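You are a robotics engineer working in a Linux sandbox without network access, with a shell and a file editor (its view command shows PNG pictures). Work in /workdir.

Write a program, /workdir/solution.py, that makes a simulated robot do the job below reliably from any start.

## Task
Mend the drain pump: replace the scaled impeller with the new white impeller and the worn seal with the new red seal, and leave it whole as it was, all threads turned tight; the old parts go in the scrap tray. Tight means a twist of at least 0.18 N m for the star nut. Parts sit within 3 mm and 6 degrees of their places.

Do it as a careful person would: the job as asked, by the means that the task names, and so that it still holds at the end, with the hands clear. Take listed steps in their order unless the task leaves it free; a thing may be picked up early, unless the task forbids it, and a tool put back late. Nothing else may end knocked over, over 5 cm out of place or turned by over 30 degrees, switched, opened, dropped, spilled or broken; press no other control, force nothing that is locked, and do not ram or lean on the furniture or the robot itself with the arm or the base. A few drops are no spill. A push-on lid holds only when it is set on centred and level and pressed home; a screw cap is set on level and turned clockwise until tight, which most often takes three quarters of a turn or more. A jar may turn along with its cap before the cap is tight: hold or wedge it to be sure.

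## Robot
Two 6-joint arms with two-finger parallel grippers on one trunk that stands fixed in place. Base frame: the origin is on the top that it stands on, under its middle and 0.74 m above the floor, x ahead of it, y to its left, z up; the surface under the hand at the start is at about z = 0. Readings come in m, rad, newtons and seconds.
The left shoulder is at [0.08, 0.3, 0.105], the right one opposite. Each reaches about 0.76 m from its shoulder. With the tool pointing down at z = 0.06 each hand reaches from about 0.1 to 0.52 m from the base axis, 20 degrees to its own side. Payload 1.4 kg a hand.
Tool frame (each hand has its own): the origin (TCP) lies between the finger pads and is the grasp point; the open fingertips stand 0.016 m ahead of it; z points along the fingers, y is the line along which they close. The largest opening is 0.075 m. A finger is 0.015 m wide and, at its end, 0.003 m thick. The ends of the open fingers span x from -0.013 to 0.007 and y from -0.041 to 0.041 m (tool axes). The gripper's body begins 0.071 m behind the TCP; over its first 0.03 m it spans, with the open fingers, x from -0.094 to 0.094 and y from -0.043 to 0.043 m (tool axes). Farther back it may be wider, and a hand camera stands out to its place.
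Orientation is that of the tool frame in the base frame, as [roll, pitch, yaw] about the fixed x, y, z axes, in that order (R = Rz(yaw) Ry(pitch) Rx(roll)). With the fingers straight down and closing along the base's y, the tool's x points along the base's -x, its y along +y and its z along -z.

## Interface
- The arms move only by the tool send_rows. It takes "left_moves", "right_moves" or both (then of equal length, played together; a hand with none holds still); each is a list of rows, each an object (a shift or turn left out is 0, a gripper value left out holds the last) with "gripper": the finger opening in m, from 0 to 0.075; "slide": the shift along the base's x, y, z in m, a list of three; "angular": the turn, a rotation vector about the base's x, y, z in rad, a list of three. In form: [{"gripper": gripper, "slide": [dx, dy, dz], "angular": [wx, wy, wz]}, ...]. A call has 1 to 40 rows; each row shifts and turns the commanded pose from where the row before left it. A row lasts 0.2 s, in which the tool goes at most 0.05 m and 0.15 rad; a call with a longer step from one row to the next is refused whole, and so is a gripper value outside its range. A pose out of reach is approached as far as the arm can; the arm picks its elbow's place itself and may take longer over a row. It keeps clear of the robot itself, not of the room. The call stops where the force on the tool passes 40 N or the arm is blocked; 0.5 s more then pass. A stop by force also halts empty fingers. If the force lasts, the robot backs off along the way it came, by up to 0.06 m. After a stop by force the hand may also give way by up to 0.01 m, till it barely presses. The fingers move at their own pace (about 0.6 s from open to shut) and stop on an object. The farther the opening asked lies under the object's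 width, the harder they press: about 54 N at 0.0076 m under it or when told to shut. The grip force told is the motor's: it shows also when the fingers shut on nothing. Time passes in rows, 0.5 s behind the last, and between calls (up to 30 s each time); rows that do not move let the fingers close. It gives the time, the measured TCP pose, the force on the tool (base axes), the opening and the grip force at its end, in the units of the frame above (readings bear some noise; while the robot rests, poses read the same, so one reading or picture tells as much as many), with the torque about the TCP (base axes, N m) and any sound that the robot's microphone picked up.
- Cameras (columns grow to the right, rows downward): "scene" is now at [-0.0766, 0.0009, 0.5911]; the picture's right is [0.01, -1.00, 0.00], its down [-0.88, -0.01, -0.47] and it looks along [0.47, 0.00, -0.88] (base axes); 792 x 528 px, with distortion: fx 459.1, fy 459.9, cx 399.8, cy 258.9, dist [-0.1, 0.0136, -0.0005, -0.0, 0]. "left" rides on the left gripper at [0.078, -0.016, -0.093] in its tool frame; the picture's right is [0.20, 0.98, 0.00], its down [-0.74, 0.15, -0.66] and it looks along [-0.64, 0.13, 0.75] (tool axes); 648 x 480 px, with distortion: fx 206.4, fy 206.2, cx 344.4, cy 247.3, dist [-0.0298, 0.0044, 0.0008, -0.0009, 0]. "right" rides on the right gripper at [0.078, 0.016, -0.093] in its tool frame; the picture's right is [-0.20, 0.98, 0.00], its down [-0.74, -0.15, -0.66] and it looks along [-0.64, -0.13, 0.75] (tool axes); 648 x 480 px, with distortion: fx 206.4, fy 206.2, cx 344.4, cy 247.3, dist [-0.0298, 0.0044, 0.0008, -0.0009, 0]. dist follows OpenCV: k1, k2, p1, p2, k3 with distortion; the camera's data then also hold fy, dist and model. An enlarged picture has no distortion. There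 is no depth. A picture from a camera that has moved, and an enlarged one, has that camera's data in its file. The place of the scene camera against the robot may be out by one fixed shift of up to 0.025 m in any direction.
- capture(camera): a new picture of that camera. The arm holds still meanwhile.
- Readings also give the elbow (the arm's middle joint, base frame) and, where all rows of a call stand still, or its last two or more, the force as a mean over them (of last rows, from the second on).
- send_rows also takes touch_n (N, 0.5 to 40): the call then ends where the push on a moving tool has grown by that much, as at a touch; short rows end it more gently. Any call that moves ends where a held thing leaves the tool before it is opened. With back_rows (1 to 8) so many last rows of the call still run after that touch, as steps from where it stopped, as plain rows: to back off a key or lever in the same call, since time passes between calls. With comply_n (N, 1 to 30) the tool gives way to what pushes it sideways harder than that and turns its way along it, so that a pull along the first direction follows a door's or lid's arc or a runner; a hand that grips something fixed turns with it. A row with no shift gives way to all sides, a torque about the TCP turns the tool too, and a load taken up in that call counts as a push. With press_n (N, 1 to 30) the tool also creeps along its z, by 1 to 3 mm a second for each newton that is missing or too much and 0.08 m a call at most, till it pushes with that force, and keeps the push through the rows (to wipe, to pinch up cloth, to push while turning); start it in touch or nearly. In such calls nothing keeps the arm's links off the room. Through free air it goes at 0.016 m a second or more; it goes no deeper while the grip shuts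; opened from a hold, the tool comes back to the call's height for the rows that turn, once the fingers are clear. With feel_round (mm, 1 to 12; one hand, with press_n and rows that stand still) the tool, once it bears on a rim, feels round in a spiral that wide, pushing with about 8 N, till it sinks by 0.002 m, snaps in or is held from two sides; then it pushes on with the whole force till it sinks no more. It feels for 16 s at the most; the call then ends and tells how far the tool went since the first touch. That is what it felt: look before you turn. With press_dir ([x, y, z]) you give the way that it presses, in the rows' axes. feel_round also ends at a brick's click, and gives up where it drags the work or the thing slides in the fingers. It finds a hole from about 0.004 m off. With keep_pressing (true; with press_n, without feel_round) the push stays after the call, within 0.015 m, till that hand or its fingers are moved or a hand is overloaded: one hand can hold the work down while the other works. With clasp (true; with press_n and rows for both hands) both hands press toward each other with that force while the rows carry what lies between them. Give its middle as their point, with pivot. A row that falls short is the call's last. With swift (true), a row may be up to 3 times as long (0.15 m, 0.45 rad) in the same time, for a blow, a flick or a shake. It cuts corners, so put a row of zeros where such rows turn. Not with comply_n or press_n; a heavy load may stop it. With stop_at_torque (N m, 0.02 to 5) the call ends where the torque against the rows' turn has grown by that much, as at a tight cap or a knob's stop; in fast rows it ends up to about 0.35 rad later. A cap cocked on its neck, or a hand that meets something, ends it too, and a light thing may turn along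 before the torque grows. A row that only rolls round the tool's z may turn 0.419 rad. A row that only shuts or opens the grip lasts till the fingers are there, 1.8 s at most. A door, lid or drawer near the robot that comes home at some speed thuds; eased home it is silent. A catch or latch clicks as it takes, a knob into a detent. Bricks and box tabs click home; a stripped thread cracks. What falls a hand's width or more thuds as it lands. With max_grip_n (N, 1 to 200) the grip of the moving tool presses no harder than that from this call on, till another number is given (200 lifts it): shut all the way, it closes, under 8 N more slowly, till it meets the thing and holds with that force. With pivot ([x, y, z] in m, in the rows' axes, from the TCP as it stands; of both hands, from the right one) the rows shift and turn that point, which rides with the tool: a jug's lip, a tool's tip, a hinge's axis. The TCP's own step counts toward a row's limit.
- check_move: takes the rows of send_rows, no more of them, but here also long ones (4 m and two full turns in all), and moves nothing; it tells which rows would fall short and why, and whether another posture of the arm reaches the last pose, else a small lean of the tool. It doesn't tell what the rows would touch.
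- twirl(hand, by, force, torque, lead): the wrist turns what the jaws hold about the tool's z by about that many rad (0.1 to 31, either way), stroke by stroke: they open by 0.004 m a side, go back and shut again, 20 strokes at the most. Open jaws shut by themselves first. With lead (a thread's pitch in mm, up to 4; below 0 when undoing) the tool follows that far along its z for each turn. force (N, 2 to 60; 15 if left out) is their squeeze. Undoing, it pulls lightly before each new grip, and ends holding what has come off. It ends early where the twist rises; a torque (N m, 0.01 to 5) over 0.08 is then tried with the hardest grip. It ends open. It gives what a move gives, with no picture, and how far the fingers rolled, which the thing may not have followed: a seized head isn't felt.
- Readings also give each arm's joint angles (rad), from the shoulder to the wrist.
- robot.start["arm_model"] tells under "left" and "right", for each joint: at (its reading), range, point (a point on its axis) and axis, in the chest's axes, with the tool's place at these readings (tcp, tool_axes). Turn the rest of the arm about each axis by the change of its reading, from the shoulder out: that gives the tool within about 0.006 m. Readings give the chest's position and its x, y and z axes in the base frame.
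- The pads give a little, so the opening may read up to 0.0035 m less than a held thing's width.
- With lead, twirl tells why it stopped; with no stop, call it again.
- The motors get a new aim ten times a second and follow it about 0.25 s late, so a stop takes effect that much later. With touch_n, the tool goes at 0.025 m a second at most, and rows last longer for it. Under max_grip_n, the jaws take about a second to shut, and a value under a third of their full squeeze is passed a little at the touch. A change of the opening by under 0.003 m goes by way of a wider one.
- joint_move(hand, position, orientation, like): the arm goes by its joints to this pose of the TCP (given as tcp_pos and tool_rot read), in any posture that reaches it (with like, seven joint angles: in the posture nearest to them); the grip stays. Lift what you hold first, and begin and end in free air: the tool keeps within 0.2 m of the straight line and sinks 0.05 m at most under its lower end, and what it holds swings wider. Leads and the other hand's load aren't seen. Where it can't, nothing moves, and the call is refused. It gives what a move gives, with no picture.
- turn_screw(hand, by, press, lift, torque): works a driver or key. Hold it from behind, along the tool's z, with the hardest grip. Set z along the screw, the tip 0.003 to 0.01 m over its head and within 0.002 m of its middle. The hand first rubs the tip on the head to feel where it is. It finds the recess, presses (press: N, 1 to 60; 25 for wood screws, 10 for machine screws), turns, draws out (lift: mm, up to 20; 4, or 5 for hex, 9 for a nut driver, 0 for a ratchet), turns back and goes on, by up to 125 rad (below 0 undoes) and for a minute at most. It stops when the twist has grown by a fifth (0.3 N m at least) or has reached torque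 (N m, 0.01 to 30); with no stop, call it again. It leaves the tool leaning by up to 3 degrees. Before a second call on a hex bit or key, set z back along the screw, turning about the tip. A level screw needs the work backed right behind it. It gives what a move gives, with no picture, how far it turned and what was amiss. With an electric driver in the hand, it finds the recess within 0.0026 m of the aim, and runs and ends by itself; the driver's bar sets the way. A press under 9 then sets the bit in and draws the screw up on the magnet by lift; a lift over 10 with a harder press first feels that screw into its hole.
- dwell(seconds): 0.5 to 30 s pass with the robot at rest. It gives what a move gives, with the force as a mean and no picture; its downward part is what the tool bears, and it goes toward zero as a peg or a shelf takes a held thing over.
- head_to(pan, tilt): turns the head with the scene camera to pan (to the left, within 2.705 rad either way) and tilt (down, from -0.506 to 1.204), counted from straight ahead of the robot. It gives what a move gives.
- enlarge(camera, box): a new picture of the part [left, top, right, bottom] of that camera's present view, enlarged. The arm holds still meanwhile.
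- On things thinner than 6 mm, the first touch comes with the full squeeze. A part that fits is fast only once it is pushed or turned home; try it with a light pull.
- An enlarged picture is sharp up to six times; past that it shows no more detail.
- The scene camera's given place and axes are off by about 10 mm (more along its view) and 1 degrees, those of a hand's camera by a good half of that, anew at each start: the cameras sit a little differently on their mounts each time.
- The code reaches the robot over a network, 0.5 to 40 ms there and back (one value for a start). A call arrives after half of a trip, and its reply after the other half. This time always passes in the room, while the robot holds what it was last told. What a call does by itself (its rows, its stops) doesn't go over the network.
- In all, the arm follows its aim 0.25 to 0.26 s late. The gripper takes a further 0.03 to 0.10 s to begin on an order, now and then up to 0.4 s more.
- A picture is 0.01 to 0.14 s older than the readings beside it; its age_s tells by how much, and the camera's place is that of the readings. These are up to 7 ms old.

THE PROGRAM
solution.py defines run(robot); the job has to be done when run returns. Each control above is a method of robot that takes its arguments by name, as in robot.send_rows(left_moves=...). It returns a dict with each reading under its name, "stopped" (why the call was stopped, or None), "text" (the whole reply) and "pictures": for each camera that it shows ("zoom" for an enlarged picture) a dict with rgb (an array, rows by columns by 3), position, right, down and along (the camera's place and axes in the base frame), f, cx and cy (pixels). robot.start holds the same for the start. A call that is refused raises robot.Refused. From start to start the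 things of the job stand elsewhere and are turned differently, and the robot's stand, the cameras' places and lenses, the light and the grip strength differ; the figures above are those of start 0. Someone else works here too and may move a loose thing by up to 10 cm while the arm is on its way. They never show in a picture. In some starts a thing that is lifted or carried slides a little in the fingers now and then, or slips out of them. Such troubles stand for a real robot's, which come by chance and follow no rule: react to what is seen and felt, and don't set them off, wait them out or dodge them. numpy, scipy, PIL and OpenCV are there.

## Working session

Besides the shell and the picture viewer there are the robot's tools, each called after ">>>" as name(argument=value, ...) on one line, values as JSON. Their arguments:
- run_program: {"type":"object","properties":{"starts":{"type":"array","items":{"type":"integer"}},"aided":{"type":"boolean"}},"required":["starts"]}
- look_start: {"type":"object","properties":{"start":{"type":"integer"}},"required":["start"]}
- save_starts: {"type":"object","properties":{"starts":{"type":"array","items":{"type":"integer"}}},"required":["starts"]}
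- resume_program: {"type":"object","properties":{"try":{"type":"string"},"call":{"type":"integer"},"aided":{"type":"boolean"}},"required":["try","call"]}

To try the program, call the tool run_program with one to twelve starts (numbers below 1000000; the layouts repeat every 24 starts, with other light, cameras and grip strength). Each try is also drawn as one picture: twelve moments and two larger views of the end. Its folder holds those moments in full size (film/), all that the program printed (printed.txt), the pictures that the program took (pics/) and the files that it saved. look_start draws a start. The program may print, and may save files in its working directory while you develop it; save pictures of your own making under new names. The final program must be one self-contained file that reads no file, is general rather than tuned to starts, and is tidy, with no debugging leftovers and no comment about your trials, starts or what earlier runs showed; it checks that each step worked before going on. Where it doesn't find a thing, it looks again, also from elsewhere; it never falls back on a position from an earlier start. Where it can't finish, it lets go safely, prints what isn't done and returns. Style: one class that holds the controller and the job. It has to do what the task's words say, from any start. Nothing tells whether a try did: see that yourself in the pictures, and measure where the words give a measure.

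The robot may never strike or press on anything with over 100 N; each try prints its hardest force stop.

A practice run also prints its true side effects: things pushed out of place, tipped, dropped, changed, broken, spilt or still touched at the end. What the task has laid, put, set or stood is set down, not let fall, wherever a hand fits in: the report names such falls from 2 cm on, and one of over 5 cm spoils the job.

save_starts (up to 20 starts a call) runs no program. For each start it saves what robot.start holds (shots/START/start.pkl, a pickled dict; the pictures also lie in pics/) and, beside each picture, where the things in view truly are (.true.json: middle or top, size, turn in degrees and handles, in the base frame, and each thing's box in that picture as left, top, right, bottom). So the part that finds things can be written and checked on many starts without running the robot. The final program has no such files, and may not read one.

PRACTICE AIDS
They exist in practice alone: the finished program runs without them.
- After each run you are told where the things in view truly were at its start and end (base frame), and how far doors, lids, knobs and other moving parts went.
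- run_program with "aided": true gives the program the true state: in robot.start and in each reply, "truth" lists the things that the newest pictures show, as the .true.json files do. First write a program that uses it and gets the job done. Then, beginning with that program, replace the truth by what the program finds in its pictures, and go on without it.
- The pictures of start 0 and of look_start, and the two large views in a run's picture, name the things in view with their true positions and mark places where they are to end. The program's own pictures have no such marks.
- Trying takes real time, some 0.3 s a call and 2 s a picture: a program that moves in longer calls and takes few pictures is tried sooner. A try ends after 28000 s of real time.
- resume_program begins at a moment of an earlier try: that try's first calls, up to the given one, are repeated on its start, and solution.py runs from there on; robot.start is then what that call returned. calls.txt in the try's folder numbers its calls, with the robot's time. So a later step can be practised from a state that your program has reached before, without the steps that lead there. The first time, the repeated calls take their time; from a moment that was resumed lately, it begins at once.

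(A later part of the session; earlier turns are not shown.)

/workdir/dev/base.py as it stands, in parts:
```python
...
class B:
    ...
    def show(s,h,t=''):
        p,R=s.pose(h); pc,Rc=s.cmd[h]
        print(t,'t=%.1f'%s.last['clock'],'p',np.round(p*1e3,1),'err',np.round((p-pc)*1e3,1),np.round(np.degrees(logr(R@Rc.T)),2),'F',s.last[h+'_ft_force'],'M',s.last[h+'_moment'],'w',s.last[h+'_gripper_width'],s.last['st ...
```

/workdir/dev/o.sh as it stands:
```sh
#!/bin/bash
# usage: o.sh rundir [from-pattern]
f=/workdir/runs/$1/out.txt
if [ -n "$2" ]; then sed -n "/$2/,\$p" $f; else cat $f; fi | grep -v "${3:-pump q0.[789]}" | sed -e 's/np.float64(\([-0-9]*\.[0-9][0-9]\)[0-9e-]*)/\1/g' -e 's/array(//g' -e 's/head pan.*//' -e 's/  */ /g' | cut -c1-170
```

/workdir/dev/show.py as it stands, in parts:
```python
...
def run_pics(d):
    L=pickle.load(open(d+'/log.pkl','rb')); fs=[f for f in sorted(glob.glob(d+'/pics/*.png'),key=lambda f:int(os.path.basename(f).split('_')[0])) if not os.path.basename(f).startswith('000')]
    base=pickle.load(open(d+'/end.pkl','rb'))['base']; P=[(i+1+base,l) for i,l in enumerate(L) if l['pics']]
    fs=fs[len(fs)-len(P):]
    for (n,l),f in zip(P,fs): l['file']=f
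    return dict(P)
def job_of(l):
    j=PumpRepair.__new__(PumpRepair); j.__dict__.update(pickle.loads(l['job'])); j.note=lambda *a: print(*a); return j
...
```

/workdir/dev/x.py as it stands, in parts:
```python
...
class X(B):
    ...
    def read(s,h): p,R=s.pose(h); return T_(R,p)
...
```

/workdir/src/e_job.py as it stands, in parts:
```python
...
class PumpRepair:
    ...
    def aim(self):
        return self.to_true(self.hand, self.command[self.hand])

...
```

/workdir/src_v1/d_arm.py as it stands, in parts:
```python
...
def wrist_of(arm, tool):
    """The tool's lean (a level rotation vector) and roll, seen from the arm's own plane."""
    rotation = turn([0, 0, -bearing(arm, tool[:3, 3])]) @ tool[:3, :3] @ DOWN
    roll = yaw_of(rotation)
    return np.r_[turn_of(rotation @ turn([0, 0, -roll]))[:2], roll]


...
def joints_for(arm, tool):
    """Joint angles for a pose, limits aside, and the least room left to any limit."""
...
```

View /workdir/v/a.png

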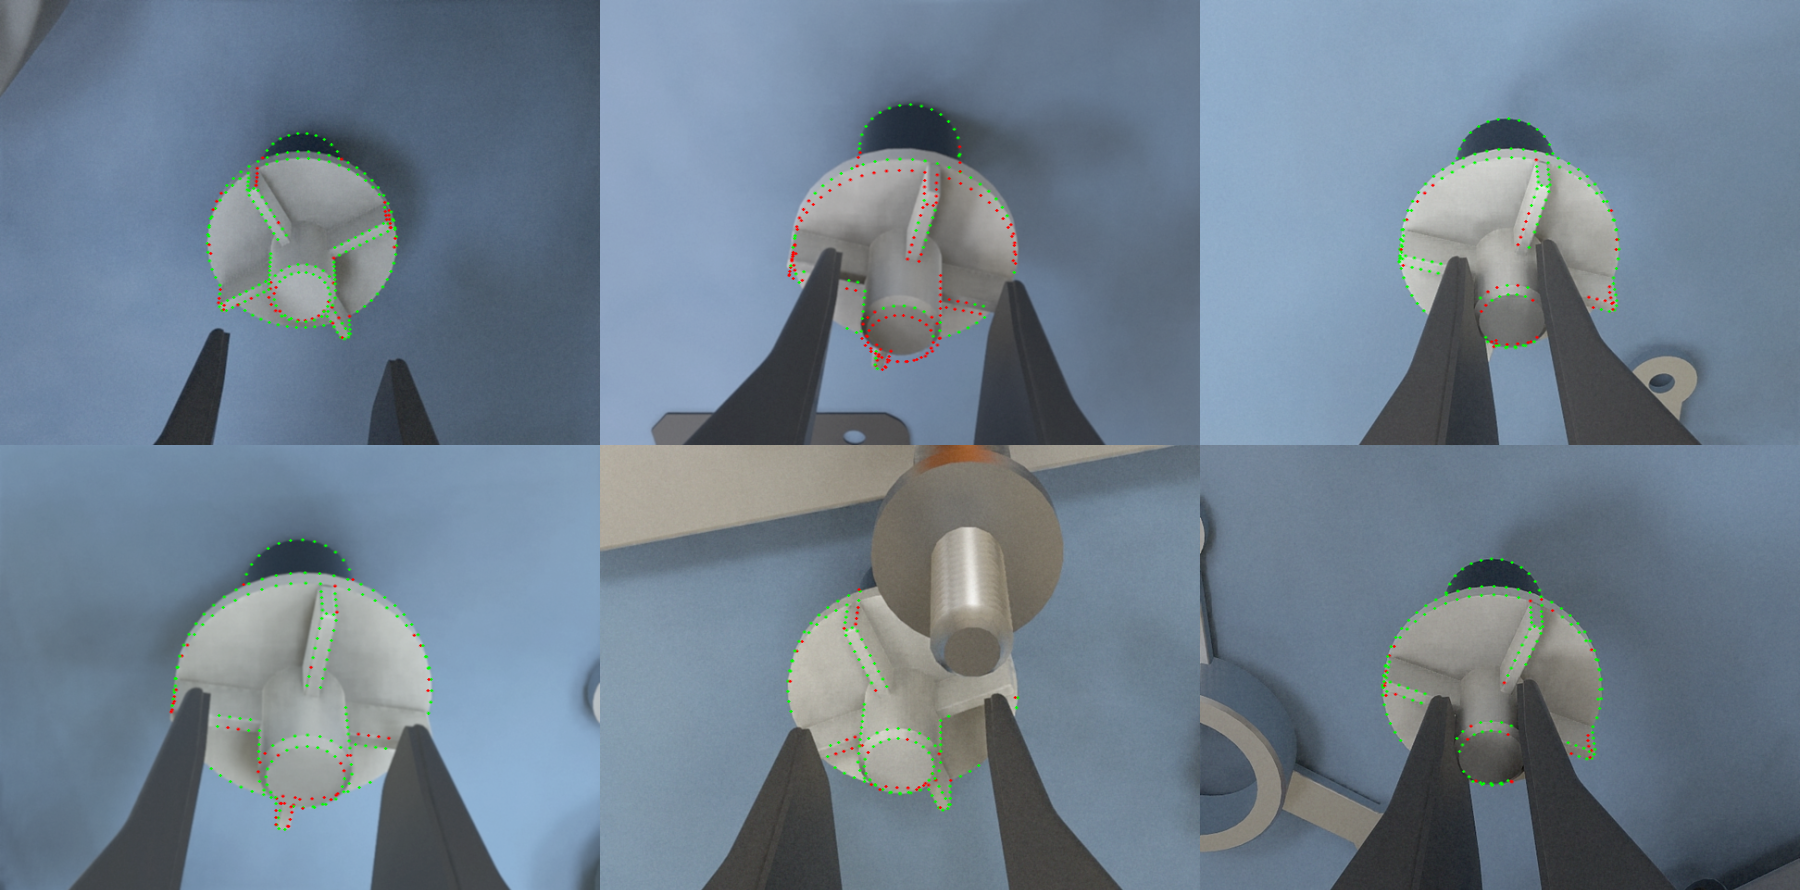

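```bash
cd /workdir; cat > /tmp/a.py <<'E'
import sys; sys.argv=['x','012_start1']; __name__='x'
exec(open('/workdir/dev/show.py').read())
for r,n in (('014_start23',467),('014_start4',489),('014_start2',82),('014_start7',124)):
    P=run_pics('/workdir/runs/'+r); j=job_of(P[n]); h=j.hand
    print(r,j.error[h],joints_for(j.arms[h],j.command[h]),wrist_of(j.arms[h],j.aim()),j.reading[h+'_joint angles'])
print(j.arms[h]['range'])
E
python3 /tmp/a.py; dev/o.sh 014_start2 "screw on the first" | head -60 | tail -42
```

```text
014_start23 [-0.01  0.01 -0.01 -0.02 -0.04  0.08 -7.34 -6.92  0.55] (array([ 0.88, -0.15,  1.92,  1.39,  1.6 ,  4.49]), np.float64(-2.4324432325205874)) [0.   0.   1.89] [0.892, -0.148, 0.0, 1.915, 1.4, 1.607, -1.773]
014_start4 [-0.    0.01 -0.   -0.01  0.    0.03 -4.72 -0.06  0.66] (array([ 0.87, -0.17,  1.94,  1.38,  1.57,  4.53]), np.float64(-2.4686304176085456)) [0.  0.  1.9] [0.873, -0.18, 0.0, 1.953, 1.363, 1.573, -1.744]
014_start2 [  0.02   0.    -0.01  -0.11  -0.     0.04 -26.96   0.73   2.32] (array([ 1.06, -0.76,  2.27,  1.48,  1.64, -1.79]), np.float64(0.057165365675787116)) [ 0.   -0.27 -1.96] [1.056, -0.764, 0.0, 2.279, 1.478, 1.651, -1.784]
014_start7 [ 0.01  0.01  0.    0.03  0.04 -0.05  5.78 -3.01 -1.95] (array([ 0.47, -0.59,  2.16,  1.53,  1.54,  1.73]), np.float64(0.004296545743108338)) [-0. -0.  2.] [0.469, -0.588, 0.0, 2.155, 1.529, 1.536, 1.728]
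[[-2.58  3.02]
 [-1.54  2.06]
 [ 0.03  3.05]
 [-1.54  1.54]
 [ 0.03  3.11]
 [-2.06  2.06]]
530/790 nut q0.74 aside 0.4 above 0.8 askew 0.7 TRUE [243, 150, 106] yaw 67.0 tilt 0
535/803 short stopped in row 9 (left hand): the torque grew by the amount asked; the commanded pose is now the measured one stopped in row 9 (left hand): the torque grew 
535/803 stroke 9 True roll -0.08 [2.0, 0.5, -0.7] [-0.17, 0.18, -0.08]
538/806 nut q0.79 aside 0.1 above 0.1 askew 0.6 TRUE [243, 150, 105] yaw 79.0 tilt 0
539/808 ===== screw on the second nut
540/808 plan second nut left -0.0 [ 0. 0. 0.]
542/814 relocate second nut 0.18313515 [48.1 45.9 -0.5]
543/814 search second nut 0.00 None
545/820 search second nut 0.24579082 [ 10.4 43.8 0.7]
547/825 search second nut 0.501083 [ 224.3 173.5 0.3]
549/830 search second nut 0.00 None
551/835 search second nut 0.27695903 [ 376.1 -418.9 6.8]
553/840 search second nut 0.7166879 [152.4 -0.5 -4.4]
554/840 plan second nut left -13.2 [ 0. 0. 0.5]
556/848 relocate second nut 0.25568998 [70.8 -7.2 5.3]
557/848 search second nut 0.00 None
559/852 search second nut 0.25277334 [ 13.4 42.9 0.3]
561/857 search second nut 0.48940903 [ 224.8 172.7 0.3]
563/862 search second nut 0.00 None
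565/867 search second nut 0.31093338 [ 258.1 141.5 0. ]
567/872 search second nut 0.7020136 [152.9 -0.2 -4.4]
568/872 plan second nut left -13.2 [ 0. 0. 0.5]
570/880 relocate second nut 0.21605337 [-136.7 -7. 4.4]
571/880 search second nut 0.00 None
573/884 search second nut 0.24569298 [10.1 42.1 -1.9]
575/889 search second nut 0.46919835 [ 224.8 173. 0.2]
577/894 search second nut 0.19924353 [-39.4 715.7 -2.3]
579/900 search second nut 0.2880645 [ 376.6 -417.8 7.1]
581/905 search second nut 0.72158664 [152.8 0. -3.8]
582/905 plan second nut left -13.3 [ 0. 0. 0.5]
584/912 relocate second nut 0.3286968 [69. -1.9 4.6]
585/912 search second nut 0.00 None
587/917 search second nut 0.2263466 [ 5.7 43.9 -1.1]
589/921 search second nut 0.4641467 [225. 172.7 -0. ]
591/926 search second nut 0.19595046 [-38.8 715.5 -2.4]
593/932 search second nut 0.2826574 [ 371.1 -417.2 6.9]
595/937 search second nut 0.72103286 [152.6 -1.1 -4.5]
596/937 plan second nut left -13.0 [ 0. 0. 0.5]
598/944 relocate second nut 0.22295053 [-136.1 -5.5 4.2]
599/944 search second nut 0.00 None
601/949 search second nut 0.23209414 [ 2.9 42.6 -1.8]
603/953 search second nut 0.45201778 [ 223.6 174.2 0.2]
```

```bash
cd /workdir; python3 - <<'E'
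import pickle,glob
for r in sorted(glob.glob('runs/014*')):
    L=pickle.load(open(r+'/log.pkl','rb'))
    for i,l in enumerate(L):
        t=l['r']['text']
        if l['name']=='send_rows' and('out of reach' in t or 'would meet' in t):
            h='left' if 'left_moves' in l['k'] else 'right'
            print(r[-7:],i+1,[x[:210] for x in t.split('\n') if 'reach' in x or 'meet' in x],l['r'][h+'_joint angles'],len(l['k'][h+'_moves']))
E
grep -h "park second" runs/014_start2/out.txt; python3 dev/show.py 014_start2 542 553 556 w=648
```

```text
_start2 118 ['left hand out of reach, approached as far as the arm can: row 2 (row 2: joint 4 at its end (1 is at the shoulder); short by 0.005 m and 0.0 rad)'] [0.398, -0.468, 0.0, 2.196, 1.525, 1.559, 1.564] 5
start23 175 ['right hand out of reach, approached as far as the arm can: row 4 (row 4: joint 4 at its end (1 is at the shoulder); short by 0.003 m and 0.0 rad)'] [1.117, -0.527, 0.0, 2.166, 1.525, 1.611, -1.766] 5
_start7 126 ['left hand out of reach, approached as far as the arm can: row 3 (row 3: joint 4 at its end (1 is at the shoulder); short by 0.012 m and 0.052 rad)'] [0.361, -0.731, 0.0, 2.108, 1.532, 1.454, 1.632] 19
_start7 739 ['left hand out of reach, approached as far as the arm can: row 4 (row 4: joint 4 at its end (1 is at the shoulder); short by 0.004 m and 0.0 rad)'] [0.485, -0.602, 0.0, 2.178, 1.525, 1.545, 1.756] 5
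_start7 741 ['left hand out of reach, approached as far as the arm can: row 3 (row 3: joint 4 at its end (1 is at the shoulder); short by 0.017 m and 0.07 rad)'] [0.389, -0.716, 0.0, 2.122, 1.532, 1.477, 1.67] 9
_start7 744 ['left hand out of reach, approached as far as the arm can: row 6 (row 6: joint 4 at its end (1 is at the shoulder); short by 0.005 m and 0.0 rad)'] [0.332, -0.74, 0.0, 2.072, 1.532, 1.421, 1.604] 11
_start7 760 ['left hand out of reach, approached as far as the arm can: row 3 (row 3: joint 4 at its end (1 is at the shoulder); short by 0.012 m and 0.052 rad)'] [0.372, -0.733, 0.0, 2.121, 1.531, 1.463, 1.648] 40
119/240 park second nut [ 320.  320.    0.] [-0.   0.   0.1]
```

View /workdir/v/a.png

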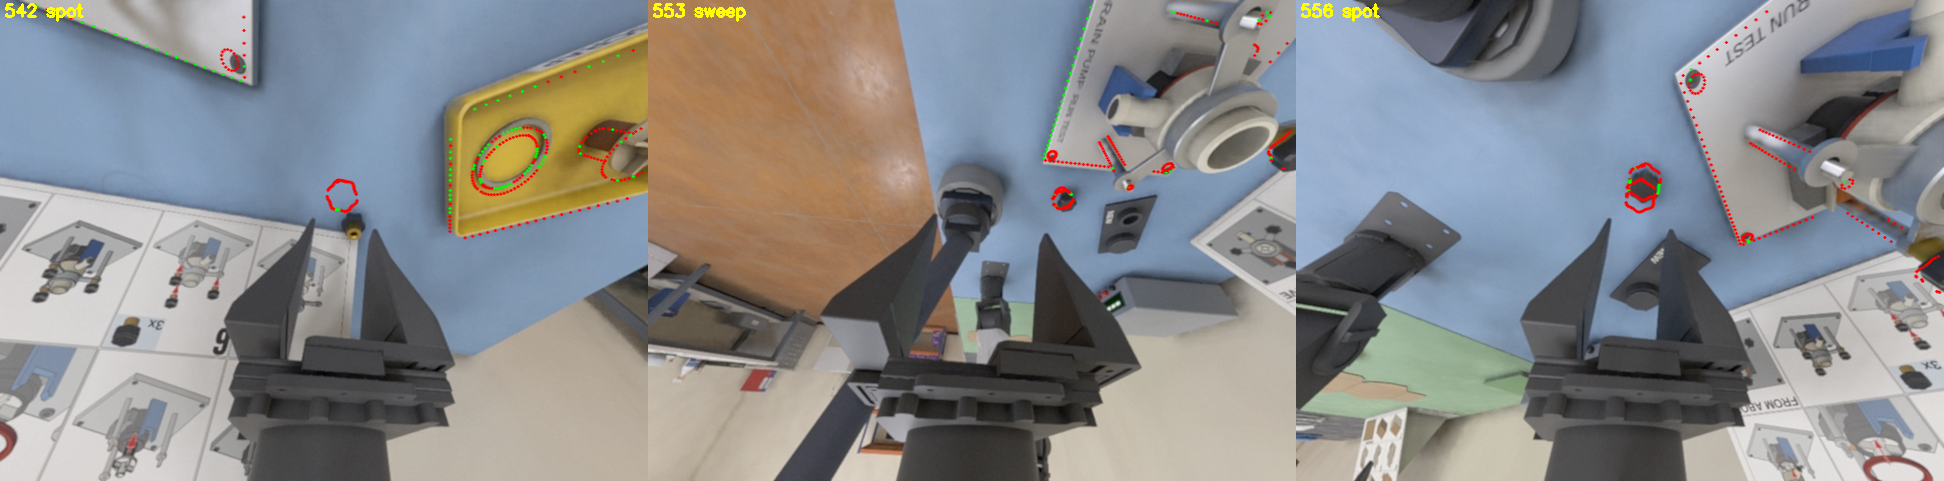

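```bash
cd /workdir; ls; wc -l src/*.py; cat src/a_geom.py src/b_parts.py
```

```text
build.py
cps
dev
pics
runs
shots
solution.py
src
src_v1
start0
v
  196 src/a_geom.py
  123 src/b_parts.py
  172 src/c_vision.py
   75 src/d_arm.py
  938 src/e_job.py
 1504 total
"""Mend the drain pump: strip it, scrap the worn parts, fit the new ones, close it up.

Lengths are in millimetres and angles in radians; poses are 4 x 4 matrices.
"""
import cv2
import numpy as np
from scipy.spatial import ConvexHull
from scipy.spatial.transform import Rotation


# ---------------------------------------------------------------- rigid motions

def turn(vector):
    return cv2.Rodrigues(np.array(vector, float))[0]


def turn_of(rotation):
    skew = (rotation - rotation.T)[[2, 0, 1], [1, 2, 0]] / 2
    sine, cosine = np.linalg.norm(skew), (np.trace(rotation) - 1) / 2
    if cosine < -0.99:
        return Rotation.from_matrix(rotation).as_rotvec()
    return skew * np.arctan2(sine, cosine) / max(sine, 1e-12)


def pose(position=(0, 0, 0), rotation=np.eye(3)):
    matrix = np.eye(4)
    matrix[:3, :3], matrix[:3, 3] = rotation, position
    return matrix


def upright(position, yaw=0.0):
    return pose(position, turn([0, 0, yaw]))


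def raised(matrix, height):
    return pose((0, 0, height)) @ matrix


def twist(step):
    return pose(step[:3], turn(step[3:]))


def twist_of(matrix):
    return np.r_[matrix[:3, 3], turn_of(matrix[:3, :3])]


def inverse(matrix):
    return pose(-matrix[:3, :3].T @ matrix[:3, 3], matrix[:3, :3].T)


def apply(matrix, points):
    return np.asarray(points) @ matrix[:3, :3].T + matrix[:3, 3]


def squared_up(rotation):
    left, _, right = np.linalg.svd(rotation)
    return left @ right


def yaw_of(matrix):
    return np.arctan2(matrix[1, 0] - matrix[0, 1], matrix[0, 0] + matrix[1, 1])


def lean_of(matrix):
    return np.arccos(min(1.0, matrix[2, 2]))


def wrapped(angle, period=2 * np.pi):
    return (angle + period / 2) % period - period / 2


def unit(vectors):
    return vectors / (np.linalg.norm(vectors, axis=-1, keepdims=True) + 1e-12)


# ---------------------------------------------------------------- shapes

def around(radius, z, count, at=(0, 0), lobes=0.0):
    angle = (np.arange(count) + 0.5) * 2 * np.pi / count
    radius = radius - lobes * np.cos(6 * angle)
    return np.c_[at[0] + radius * np.cos(angle), at[1] + radius * np.sin(angle), np.full(count, z)]


def outline(points):
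    """A closed curve as rows of a point and its tangent."""
    return np.c_[points, unit(np.roll(points, -1, 0) - np.roll(points, 1, 0))]


def circle(radius, z, count, at=(0, 0), lobes=0.0):
    return outline(around(radius, z, count, at, lobes))


def segment(start, end, count):
    start, span = np.array(start, float), np.subtract(end, start)
    return np.c_[start + (np.arange(count)[:, None] + 0.5) / count * span, np.tile(unit(span), (count, 1))]


def rectangle(x0, x1, y, z, count, corner=0.0):
    return np.vstack([segment((x, corner - y, z), (x, y - corner, z), count) for x in (x0, x1)]
                     + [segment((x0 + corner, s, z), (x1 - corner, s, z), count) for s in (-y, y)])


def spun(rows, angles):
    """Copies of points, or of points with tangents, turned about z."""
    rows = np.asarray(rows, float)
    return np.vstack([(rows.reshape(-1, 3) @ turn([0, 0, a]).T).reshape(rows.shape) for a in angles])


def tube(radius, z0, z1, at=(0, 0), bore=0.0):
    return ("tube", np.array(at, float), z0, z1, bore, radius)


def hull(corners):
    return ("hull", ConvexHull(corners).equations)


def box(low, high, yaw=0.0):
    corners = [(x, y, z) for x in (low[0], high[0]) for y in (low[1], high[1]) for z in (low[2], high[2])]
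    return hull(spun(corners, [yaw]))


def lathe(profile, count, at=(0, 0), lobes=0.0):
    """The corners of an (r, z) profile that runs anticlockwise, each with the normals of its two faces."""
    faces = unit(np.diff(np.array(profile, float), axis=0))
    rows = []
    for (radius, z), *pair in zip(profile[1:], faces, faces[1:]):
        curve = circle(radius, z, count, at, lobes)
        outward = np.cross(curve[:, 3:], (0, 0, 1))
        rows.append(np.hstack([curve] + [outward * dz - (0, 0, dr) for dr, dz in pair]))
    return np.vstack(rows)


def shape(curves=(), rims=(), rods=(), solids=(), **more):
    """What a camera sees of a thing: curves always, rims and rods (start, end, radius, count) in outline only."""
    return dict(curves=np.vstack([np.empty((0, 6)), *curves]), rims=np.vstack([np.empty((0, 12)), *rims]),
                rods=list(rods), solids=list(solids), **more)


def edges_from(thing, eye):
    rims = thing["rims"]
    toward = eye - rims[:, :3]
    rows = [thing["curves"], rims[(toward * rims[:, 6:9]).sum(1) * (toward * rims[:, 9:]).sum(1) < 0, :6]]
    for start, end, radius, count in thing["rods"]:
        axis = segment(start, end, count)
        toward = eye - axis[0, :3]
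        toward -= axis[0, 3:] * (toward @ axis[0, 3:])
        cosine = min(1.0, radius / np.linalg.norm(toward))
        aside = np.cross(axis[0, 3:], unit(toward)) * np.sqrt(1 - cosine ** 2)
        rows += [axis + np.r_[radius * (cosine * unit(toward) + side * aside), 0, 0, 0] for side in (1, -1)]
    return np.vstack(rows)


def through_disc(start, step, radius):
    a, b = (step * step).sum(1) + 1e-12, (start * step).sum(1)
    square = b * b - a * ((start * start).sum(1) - radius ** 2)
    root = np.sqrt(np.maximum(square, 0))
    return np.where(square > 0, (-b - root) / a, 9e9), np.where(square > 0, (root - b) / a, 9e9)


def hidden(points, eye, solids, skin):
    """Which points have a solid, shrunk by skin, between them and the eye."""
    ray = eye - points + 1e-9
    blocked = np.zeros(len(points), bool)
    for kind, *size in solids:
        if kind == "tube":
            at, z0, z1, bore, radius = size
            ends = (np.array([[z0 + skin], [z1 - skin]]) - points[:, 2]) / ray[:, 2]
            enter, leave = through_disc(points[:, :2] - at, ray[:, :2], radius - skin)
            enter, leave = np.maximum(enter, ends.min(0)).clip(0), np.minimum(leave, ends.max(0)).clip(None, 1)
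            hit = leave > enter
            if bore:
                first, last = through_disc(points[:, :2] - at, ray[:, :2], bore + skin)
                hit &= (enter < first) | (leave > last)
        else:
            normals, offsets = size[0][:, :3].T, size[0][:, 3]
            rate = ray @ normals
            meet = -(points @ normals + offsets + skin) / rate
            hit = np.where(rate >= 0, meet, 1).min(1).clip(None, 1) > np.where(rate < 0, meet, 0).max(1).clip(0)
        blocked |= hit
    return blocked


def distance_to(points, solids):
    """A lower bound of each point's distance from the solids; negative inside."""
    nearest = np.full(len(points), 1e3)
    for kind, *size in solids:
        if kind == "tube":
            at, z0, z1, bore, radius = size
            out = np.linalg.norm(points[:, :2] - at, axis=1)
            gap = np.max([out - radius, bore - out if bore else out - radius, z0 - points[:, 2], points[:, 2] - z1], 0)
        else:
            gap = (points @ size[0][:, :3].T + size[0][:, 3]).max(1)
        nearest = np.minimum(nearest, gap)
    return nearest


# ---------------------------------------------------------------- the gripper and the parts

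FINGER_CORNERS = np.array([[7.2, 2.5, 15.5], [7.4, 7.4, -12.0], [6.6, -0.1, 15.0], [-3.8, 0.1, 15.3], [-16.8, 0.1, 0.8],
                           [-52.1, 2.6, -38.0], [7.55, 22.0, -47.3], [-9, 0.1, 9.5], [7.3, 22.8, -48.7],
                           [6.3, 24.0, -70.1]])
FINGER_EDGES = [(-1, 0, 1, 14), (1, 0, 1, 14), (-1, 0, 2, 2), (1, 0, 2, 2), (1, 2, 3, 5), (1, 3, 4, 10), (1, 4, 5, 14),
                (-1, 7, 4, 6), (-1, 4, 5, 14), (-1, 1, 6, 14), (1, 1, 8, 14), (1, 8, 9, 10)]
FINGER_SECTIONS = [(15.5, -4, 2.5), (-12, -29, 7.4), (-70, -82, 30)]  # z, rearmost x, thickness


def finger_shape(hand, width):
    mirror = 1 if hand == "left" else -1
    corners = FINGER_CORNERS + [0, width / 2, 0]
    return shape([segment(*corners[[a, b]] * [1, side * mirror, 1], count) for side, a, b, count in FINGER_EDGES])


def finger_solids(width):
    return [hull([(x, side * (width / 2 + y), z) for z, rear, thick in FINGER_SECTIONS[k:k + 2]
                  for x in (rear, 7.4) for y in (0, thick)]) for side in (1, -1) for k in (0, 1)]


THIRDS = np.radians([0, 120, 240])
STUDS = spun([(58, 0, 0)], THIRDS)[:, :2]


def gripper_points(width):
    """Points all over the fingers, the gripper's body and its camera, in the tool's frame."""
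    z = np.linspace(15.5, -70, 15)
    rear, thick = (np.interp(-z, [-s[0] for s in FINGER_SECTIONS], [s[k] for s in FINGER_SECTIONS]) for k in (1, 2))
    fingers = [np.c_[rear + (7.4 - rear) * a, side * (width / 2 + thick * b), z]
               for side in (1, -1) for a in np.linspace(0, 1, 5) for b in (0, 0.5 + a / 2)]
    body = [(x, y, -71) for x in np.linspace(-94, 94, 15) for y in np.linspace(-1, 1, 9) * (66 if x < 10 else 36)]
    return np.vstack(fingers + [body, np.add(body, (0, 0, -30))])


def on_x(points, height):
    """Points made round the z axis, laid round a level axis along x instead."""
    return points[:, [2, 0, 1]] + (0, 0, height)


def patch(xs, ys, z):
    return np.array([(x, y, z) for x in xs for y in ys], float)


SEAL_SECTION = [(24.7, 0), (27.3, 0), (28.45, 1.15), (28.45, 4.5), (27.3, 5.65), (24.7, 5.65), (23.4, 4.35), (23.4, 1.3)]
ARM_OF_RING = np.vstack([segment((26, y, 3.85), (49, y, 3.85), 10) for y in (-6.95, 6.95)]
                        + [circle(3.75, 3.85, 12, (58, 0)), circle(10.05, 3.85, 28, (58, 0))[np.r_[:10, 18:28]]])

# colour: what marks show and gaps do not. period: the turn that leaves it looking the same, 0 if any does.
# grip: height of the TCP above its foot. entry: how far above its seat it first meets the pump.
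PUMP = shape(
    curves=[rectangle(-89.6, 79.8, 84.65, 11.9, 30), circle(20.3, 67.5, 30)]
    + [circle(5.05, 13.2, 16, (x, y)) for x in (-81, 71) for y in (-76, 76)]
    + [circle(r, z, count, at) for at in STUDS for r, z, count in ((8, 88.5, 20), (2, 103.5, 8))],
    rods=[((*at, 14), (*at, 80), 4.85, 14) for at in STUDS],
    solids=[tube(25.5, 12, 56), tube(23.2, 56, 67, bore=20.3), box((-52, -16, 12), (-44, 16, 82)),
            box((-20, -28, 12), (52, 28, 46)), box((-89.6, -84.6, 0), (79.8, 84.6, 11.9))]
    + [tube(r, z0, z1, at) for at in STUDS for r, z0, z1 in ((4.85, 12, 86), (8, 85.5, 88.5), (3, 88, 103.5))],
    colour="pale", period=2 * np.pi, marks=rectangle(-82, 72, 77, 12, 6, 10)[:, :3],
    gaps=rectangle(-100, 90, 95, 12, 6)[:, :3])
NUT = shape(
    rims=[lathe([(0, 12), (11.6, 12), (13, 13.7), (13, 23.65), (11.15, 26), (0, 26)], 60, lobes=0.92),
          lathe([(0, 0), (7.5, 0), (7.5, 12)], 24)],
    solids=[tube(7.5, 0, 12), tube(12, 13, 24), tube(10.3, 24, 26)],
    colour="dark", period=np.pi / 3, marks=np.vstack([around(9, 22, 10), around(4, 22, 4)]), gaps=around(21, 16, 14),
    grip=21, width=25.2, opening=40, entry=11.5, body=around(14, 26, 12))
RING = shape(
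    curves=[circle(24.55, 18, 48), circle(18.75, 18, 48), spun(ARM_OF_RING, THIRDS)],
    solids=[tube(24.5, 0, 17.9, bore=18.8)] + [box((22, -7, 0), (50, 7, 3.8), a) for a in THIRDS]
    + [tube(10, 0, 3.8, at, 3.8) for at in STUDS],
    colour="pale", period=2 * np.pi / 3,
    marks=np.vstack([around(21.6, 18, 12), spun(patch((40, 46, 51, 65), (-3, 3), 4), THIRDS)]),
    gaps=spun(np.vstack([patch((44, 58), (-18, 18), 4), patch((-42, -58), (-10, 10), 4)]), THIRDS),
    grip=23, width=49.5, opening=64, entry=34,
    body=np.vstack([around(25, 18, 12), spun(patch((38, 52, 67), (-9, 9), 4), THIRDS)]))
HOUSING = shape(
    curves=[circle(13.9, 61, 48), circle(18.1, 59.2, 48), circle(28.6, 25.5, 60), circle(28.6, 0, 60),
            outline(on_x(around(9.5, -65.7, 30), 11.9))],
    rods=[((0, 0, 29), (0, 0, 58), 18.1, 8), ((0, 0, 2), (0, 0, 24), 28.6, 6), ((-31, 0, 11.9), (-57, 0, 11.9), 9.05, 26)],
    solids=[tube(18, 25, 59), tube(28.4, 0, 25.3), hull(on_x(np.vstack([around(9, x, 12) for x in (-66, 0)]), 11.9))],
    colour="cream", period=2 * np.pi,
    marks=np.vstack([around(23, 27, 12), patch((-38, -46, -54, -60), (-4, 4), 16)]),
    gaps=np.vstack([around(44, 22, 12)[np.r_[:5, 7:12]], patch((-50, -60), (-19, 19), 12)]),
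    grip=55, width=35.5, opening=52, entry=19, body=np.vstack([around(29, 27, 14), patch((-44, -66), (-10, 10), 22)]))
SEAL = shape(
    rims=[lathe(SEAL_SECTION + SEAL_SECTION[:2], 60)], solids=[tube(27.3, 1.3, 4.3, bore=24.7)],
    colour="red", period=0, marks=around(26, 4, 20), gaps=np.vstack([around(16, 4, 8), around(36, 4, 12)]),
    grip=11.5, width=56, opening=68, entry=11.5, body=around(29, 5, 14))
IMPELLER = shape(
    rims=[lathe([(0, 34), (19.05, 34), (19.05, 37), (0, 37)], 48), lathe([(0, 0), (8, 0), (10, 2), (10, 34)], 24),
          lathe([(6, 37), (6, 53), (5, 54), (0, 54)], 20)],
    rods=[((0, 0, 3), (0, 0, 32), 10, 10)],
    solids=[tube(9.8, 2, 34), tube(18.9, 34, 37), tube(5.8, 37, 53)],
    colour="white", period=0, marks=np.vstack([around(15, 39, 12), around(7, 42, 6)]), gaps=around(27, 39, 16),
    grip=62, width=11.5, opening=26, entry=31, body=around(19, 46, 10))
TRAY = shape(
    curves=[rectangle(-85, 85, 60, 30, 20, 12)], solids=[box((-85, -60, 0), (85, 60, 4))]
    + [box((-85, 56, 0), (85, 60, 29.5), a) for a in (0, np.pi)] + [box((81, -60, 0), (85, 60, 29.5), a) for a in (0, np.pi)],
    colour="yellow", period=np.pi, marks=rectangle(-78, 78, 53, 28, 7)[:, :3], gaps=rectangle(-94, 94, 69, 24, 7)[:, :3])
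STAND = shape(
    curves=[rows for s in (1, -1) for rows in (
        segment((33, 200 * s, 2), (87, 200 * s, 2), 16), segment((26, 340 * s, 2), (26, 390 * s, 2), 8),
        *[segment((x, 208 * s, 2), (x, 260 * s, 2), 12) for x in (26, 94)],
        *[circle(3.1, 2, 6, (x, y * s)) for x in (40, 80) for y in (210, 250)])])
STAND_SOLIDS = [tube(55, 0, 60), tube(48, 0, 600), tube(52, 0, 140, (60, 300)), tube(52, 0, 140, (60, -300))]

# Each part's shape and its seat on the pump.
NUTS = ["first nut", "second nut", "third nut"]
PARTS = {name: (NUT, pose((*at, 92))) for name, at in zip(NUTS, STUDS)} | {
    "clamp ring": (RING, pose((0, 0, 88.1))), "housing": (HOUSING, pose((0, 0, 61))),
    "worn seal": (SEAL, pose((0, 0, 56.3))), "red seal": (SEAL, pose((0, 0, 56.3))),
    "scaled impeller": (IMPELLER, pose((0, 0, 26))), "white impeller": (IMPELLER, pose((0, 0, 26))),
    "scrap tray": (TRAY, None)}
SPARE_BLOCK_HEIGHT = 17.6

# Ranges of blueness, greenness and brightness, as logarithms and relative to the table top.
COLOURS = dict(
    table=((-0.17, 0.15), (-0.07, 0.07), (-0.7, 0.4)), pale=((-0.8, -0.2), (-0.1, 0.1), (-0.45, 1)),
    white=((-0.62, -0.22), (-0.08, 0.08), (-0.1, 1)), cream=((-0.9, -0.42), (-0.05, 0.14), (-0.4, 1)),
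    dark=((-0.7, -0.1), (-0.1, 0.1), (-3, -0.4)), red=((-4, -0.85), (-2, -0.2), (-1, 1)),
    yellow=((-4, -1.0), (0.2, 2), (-1, 1)))
```

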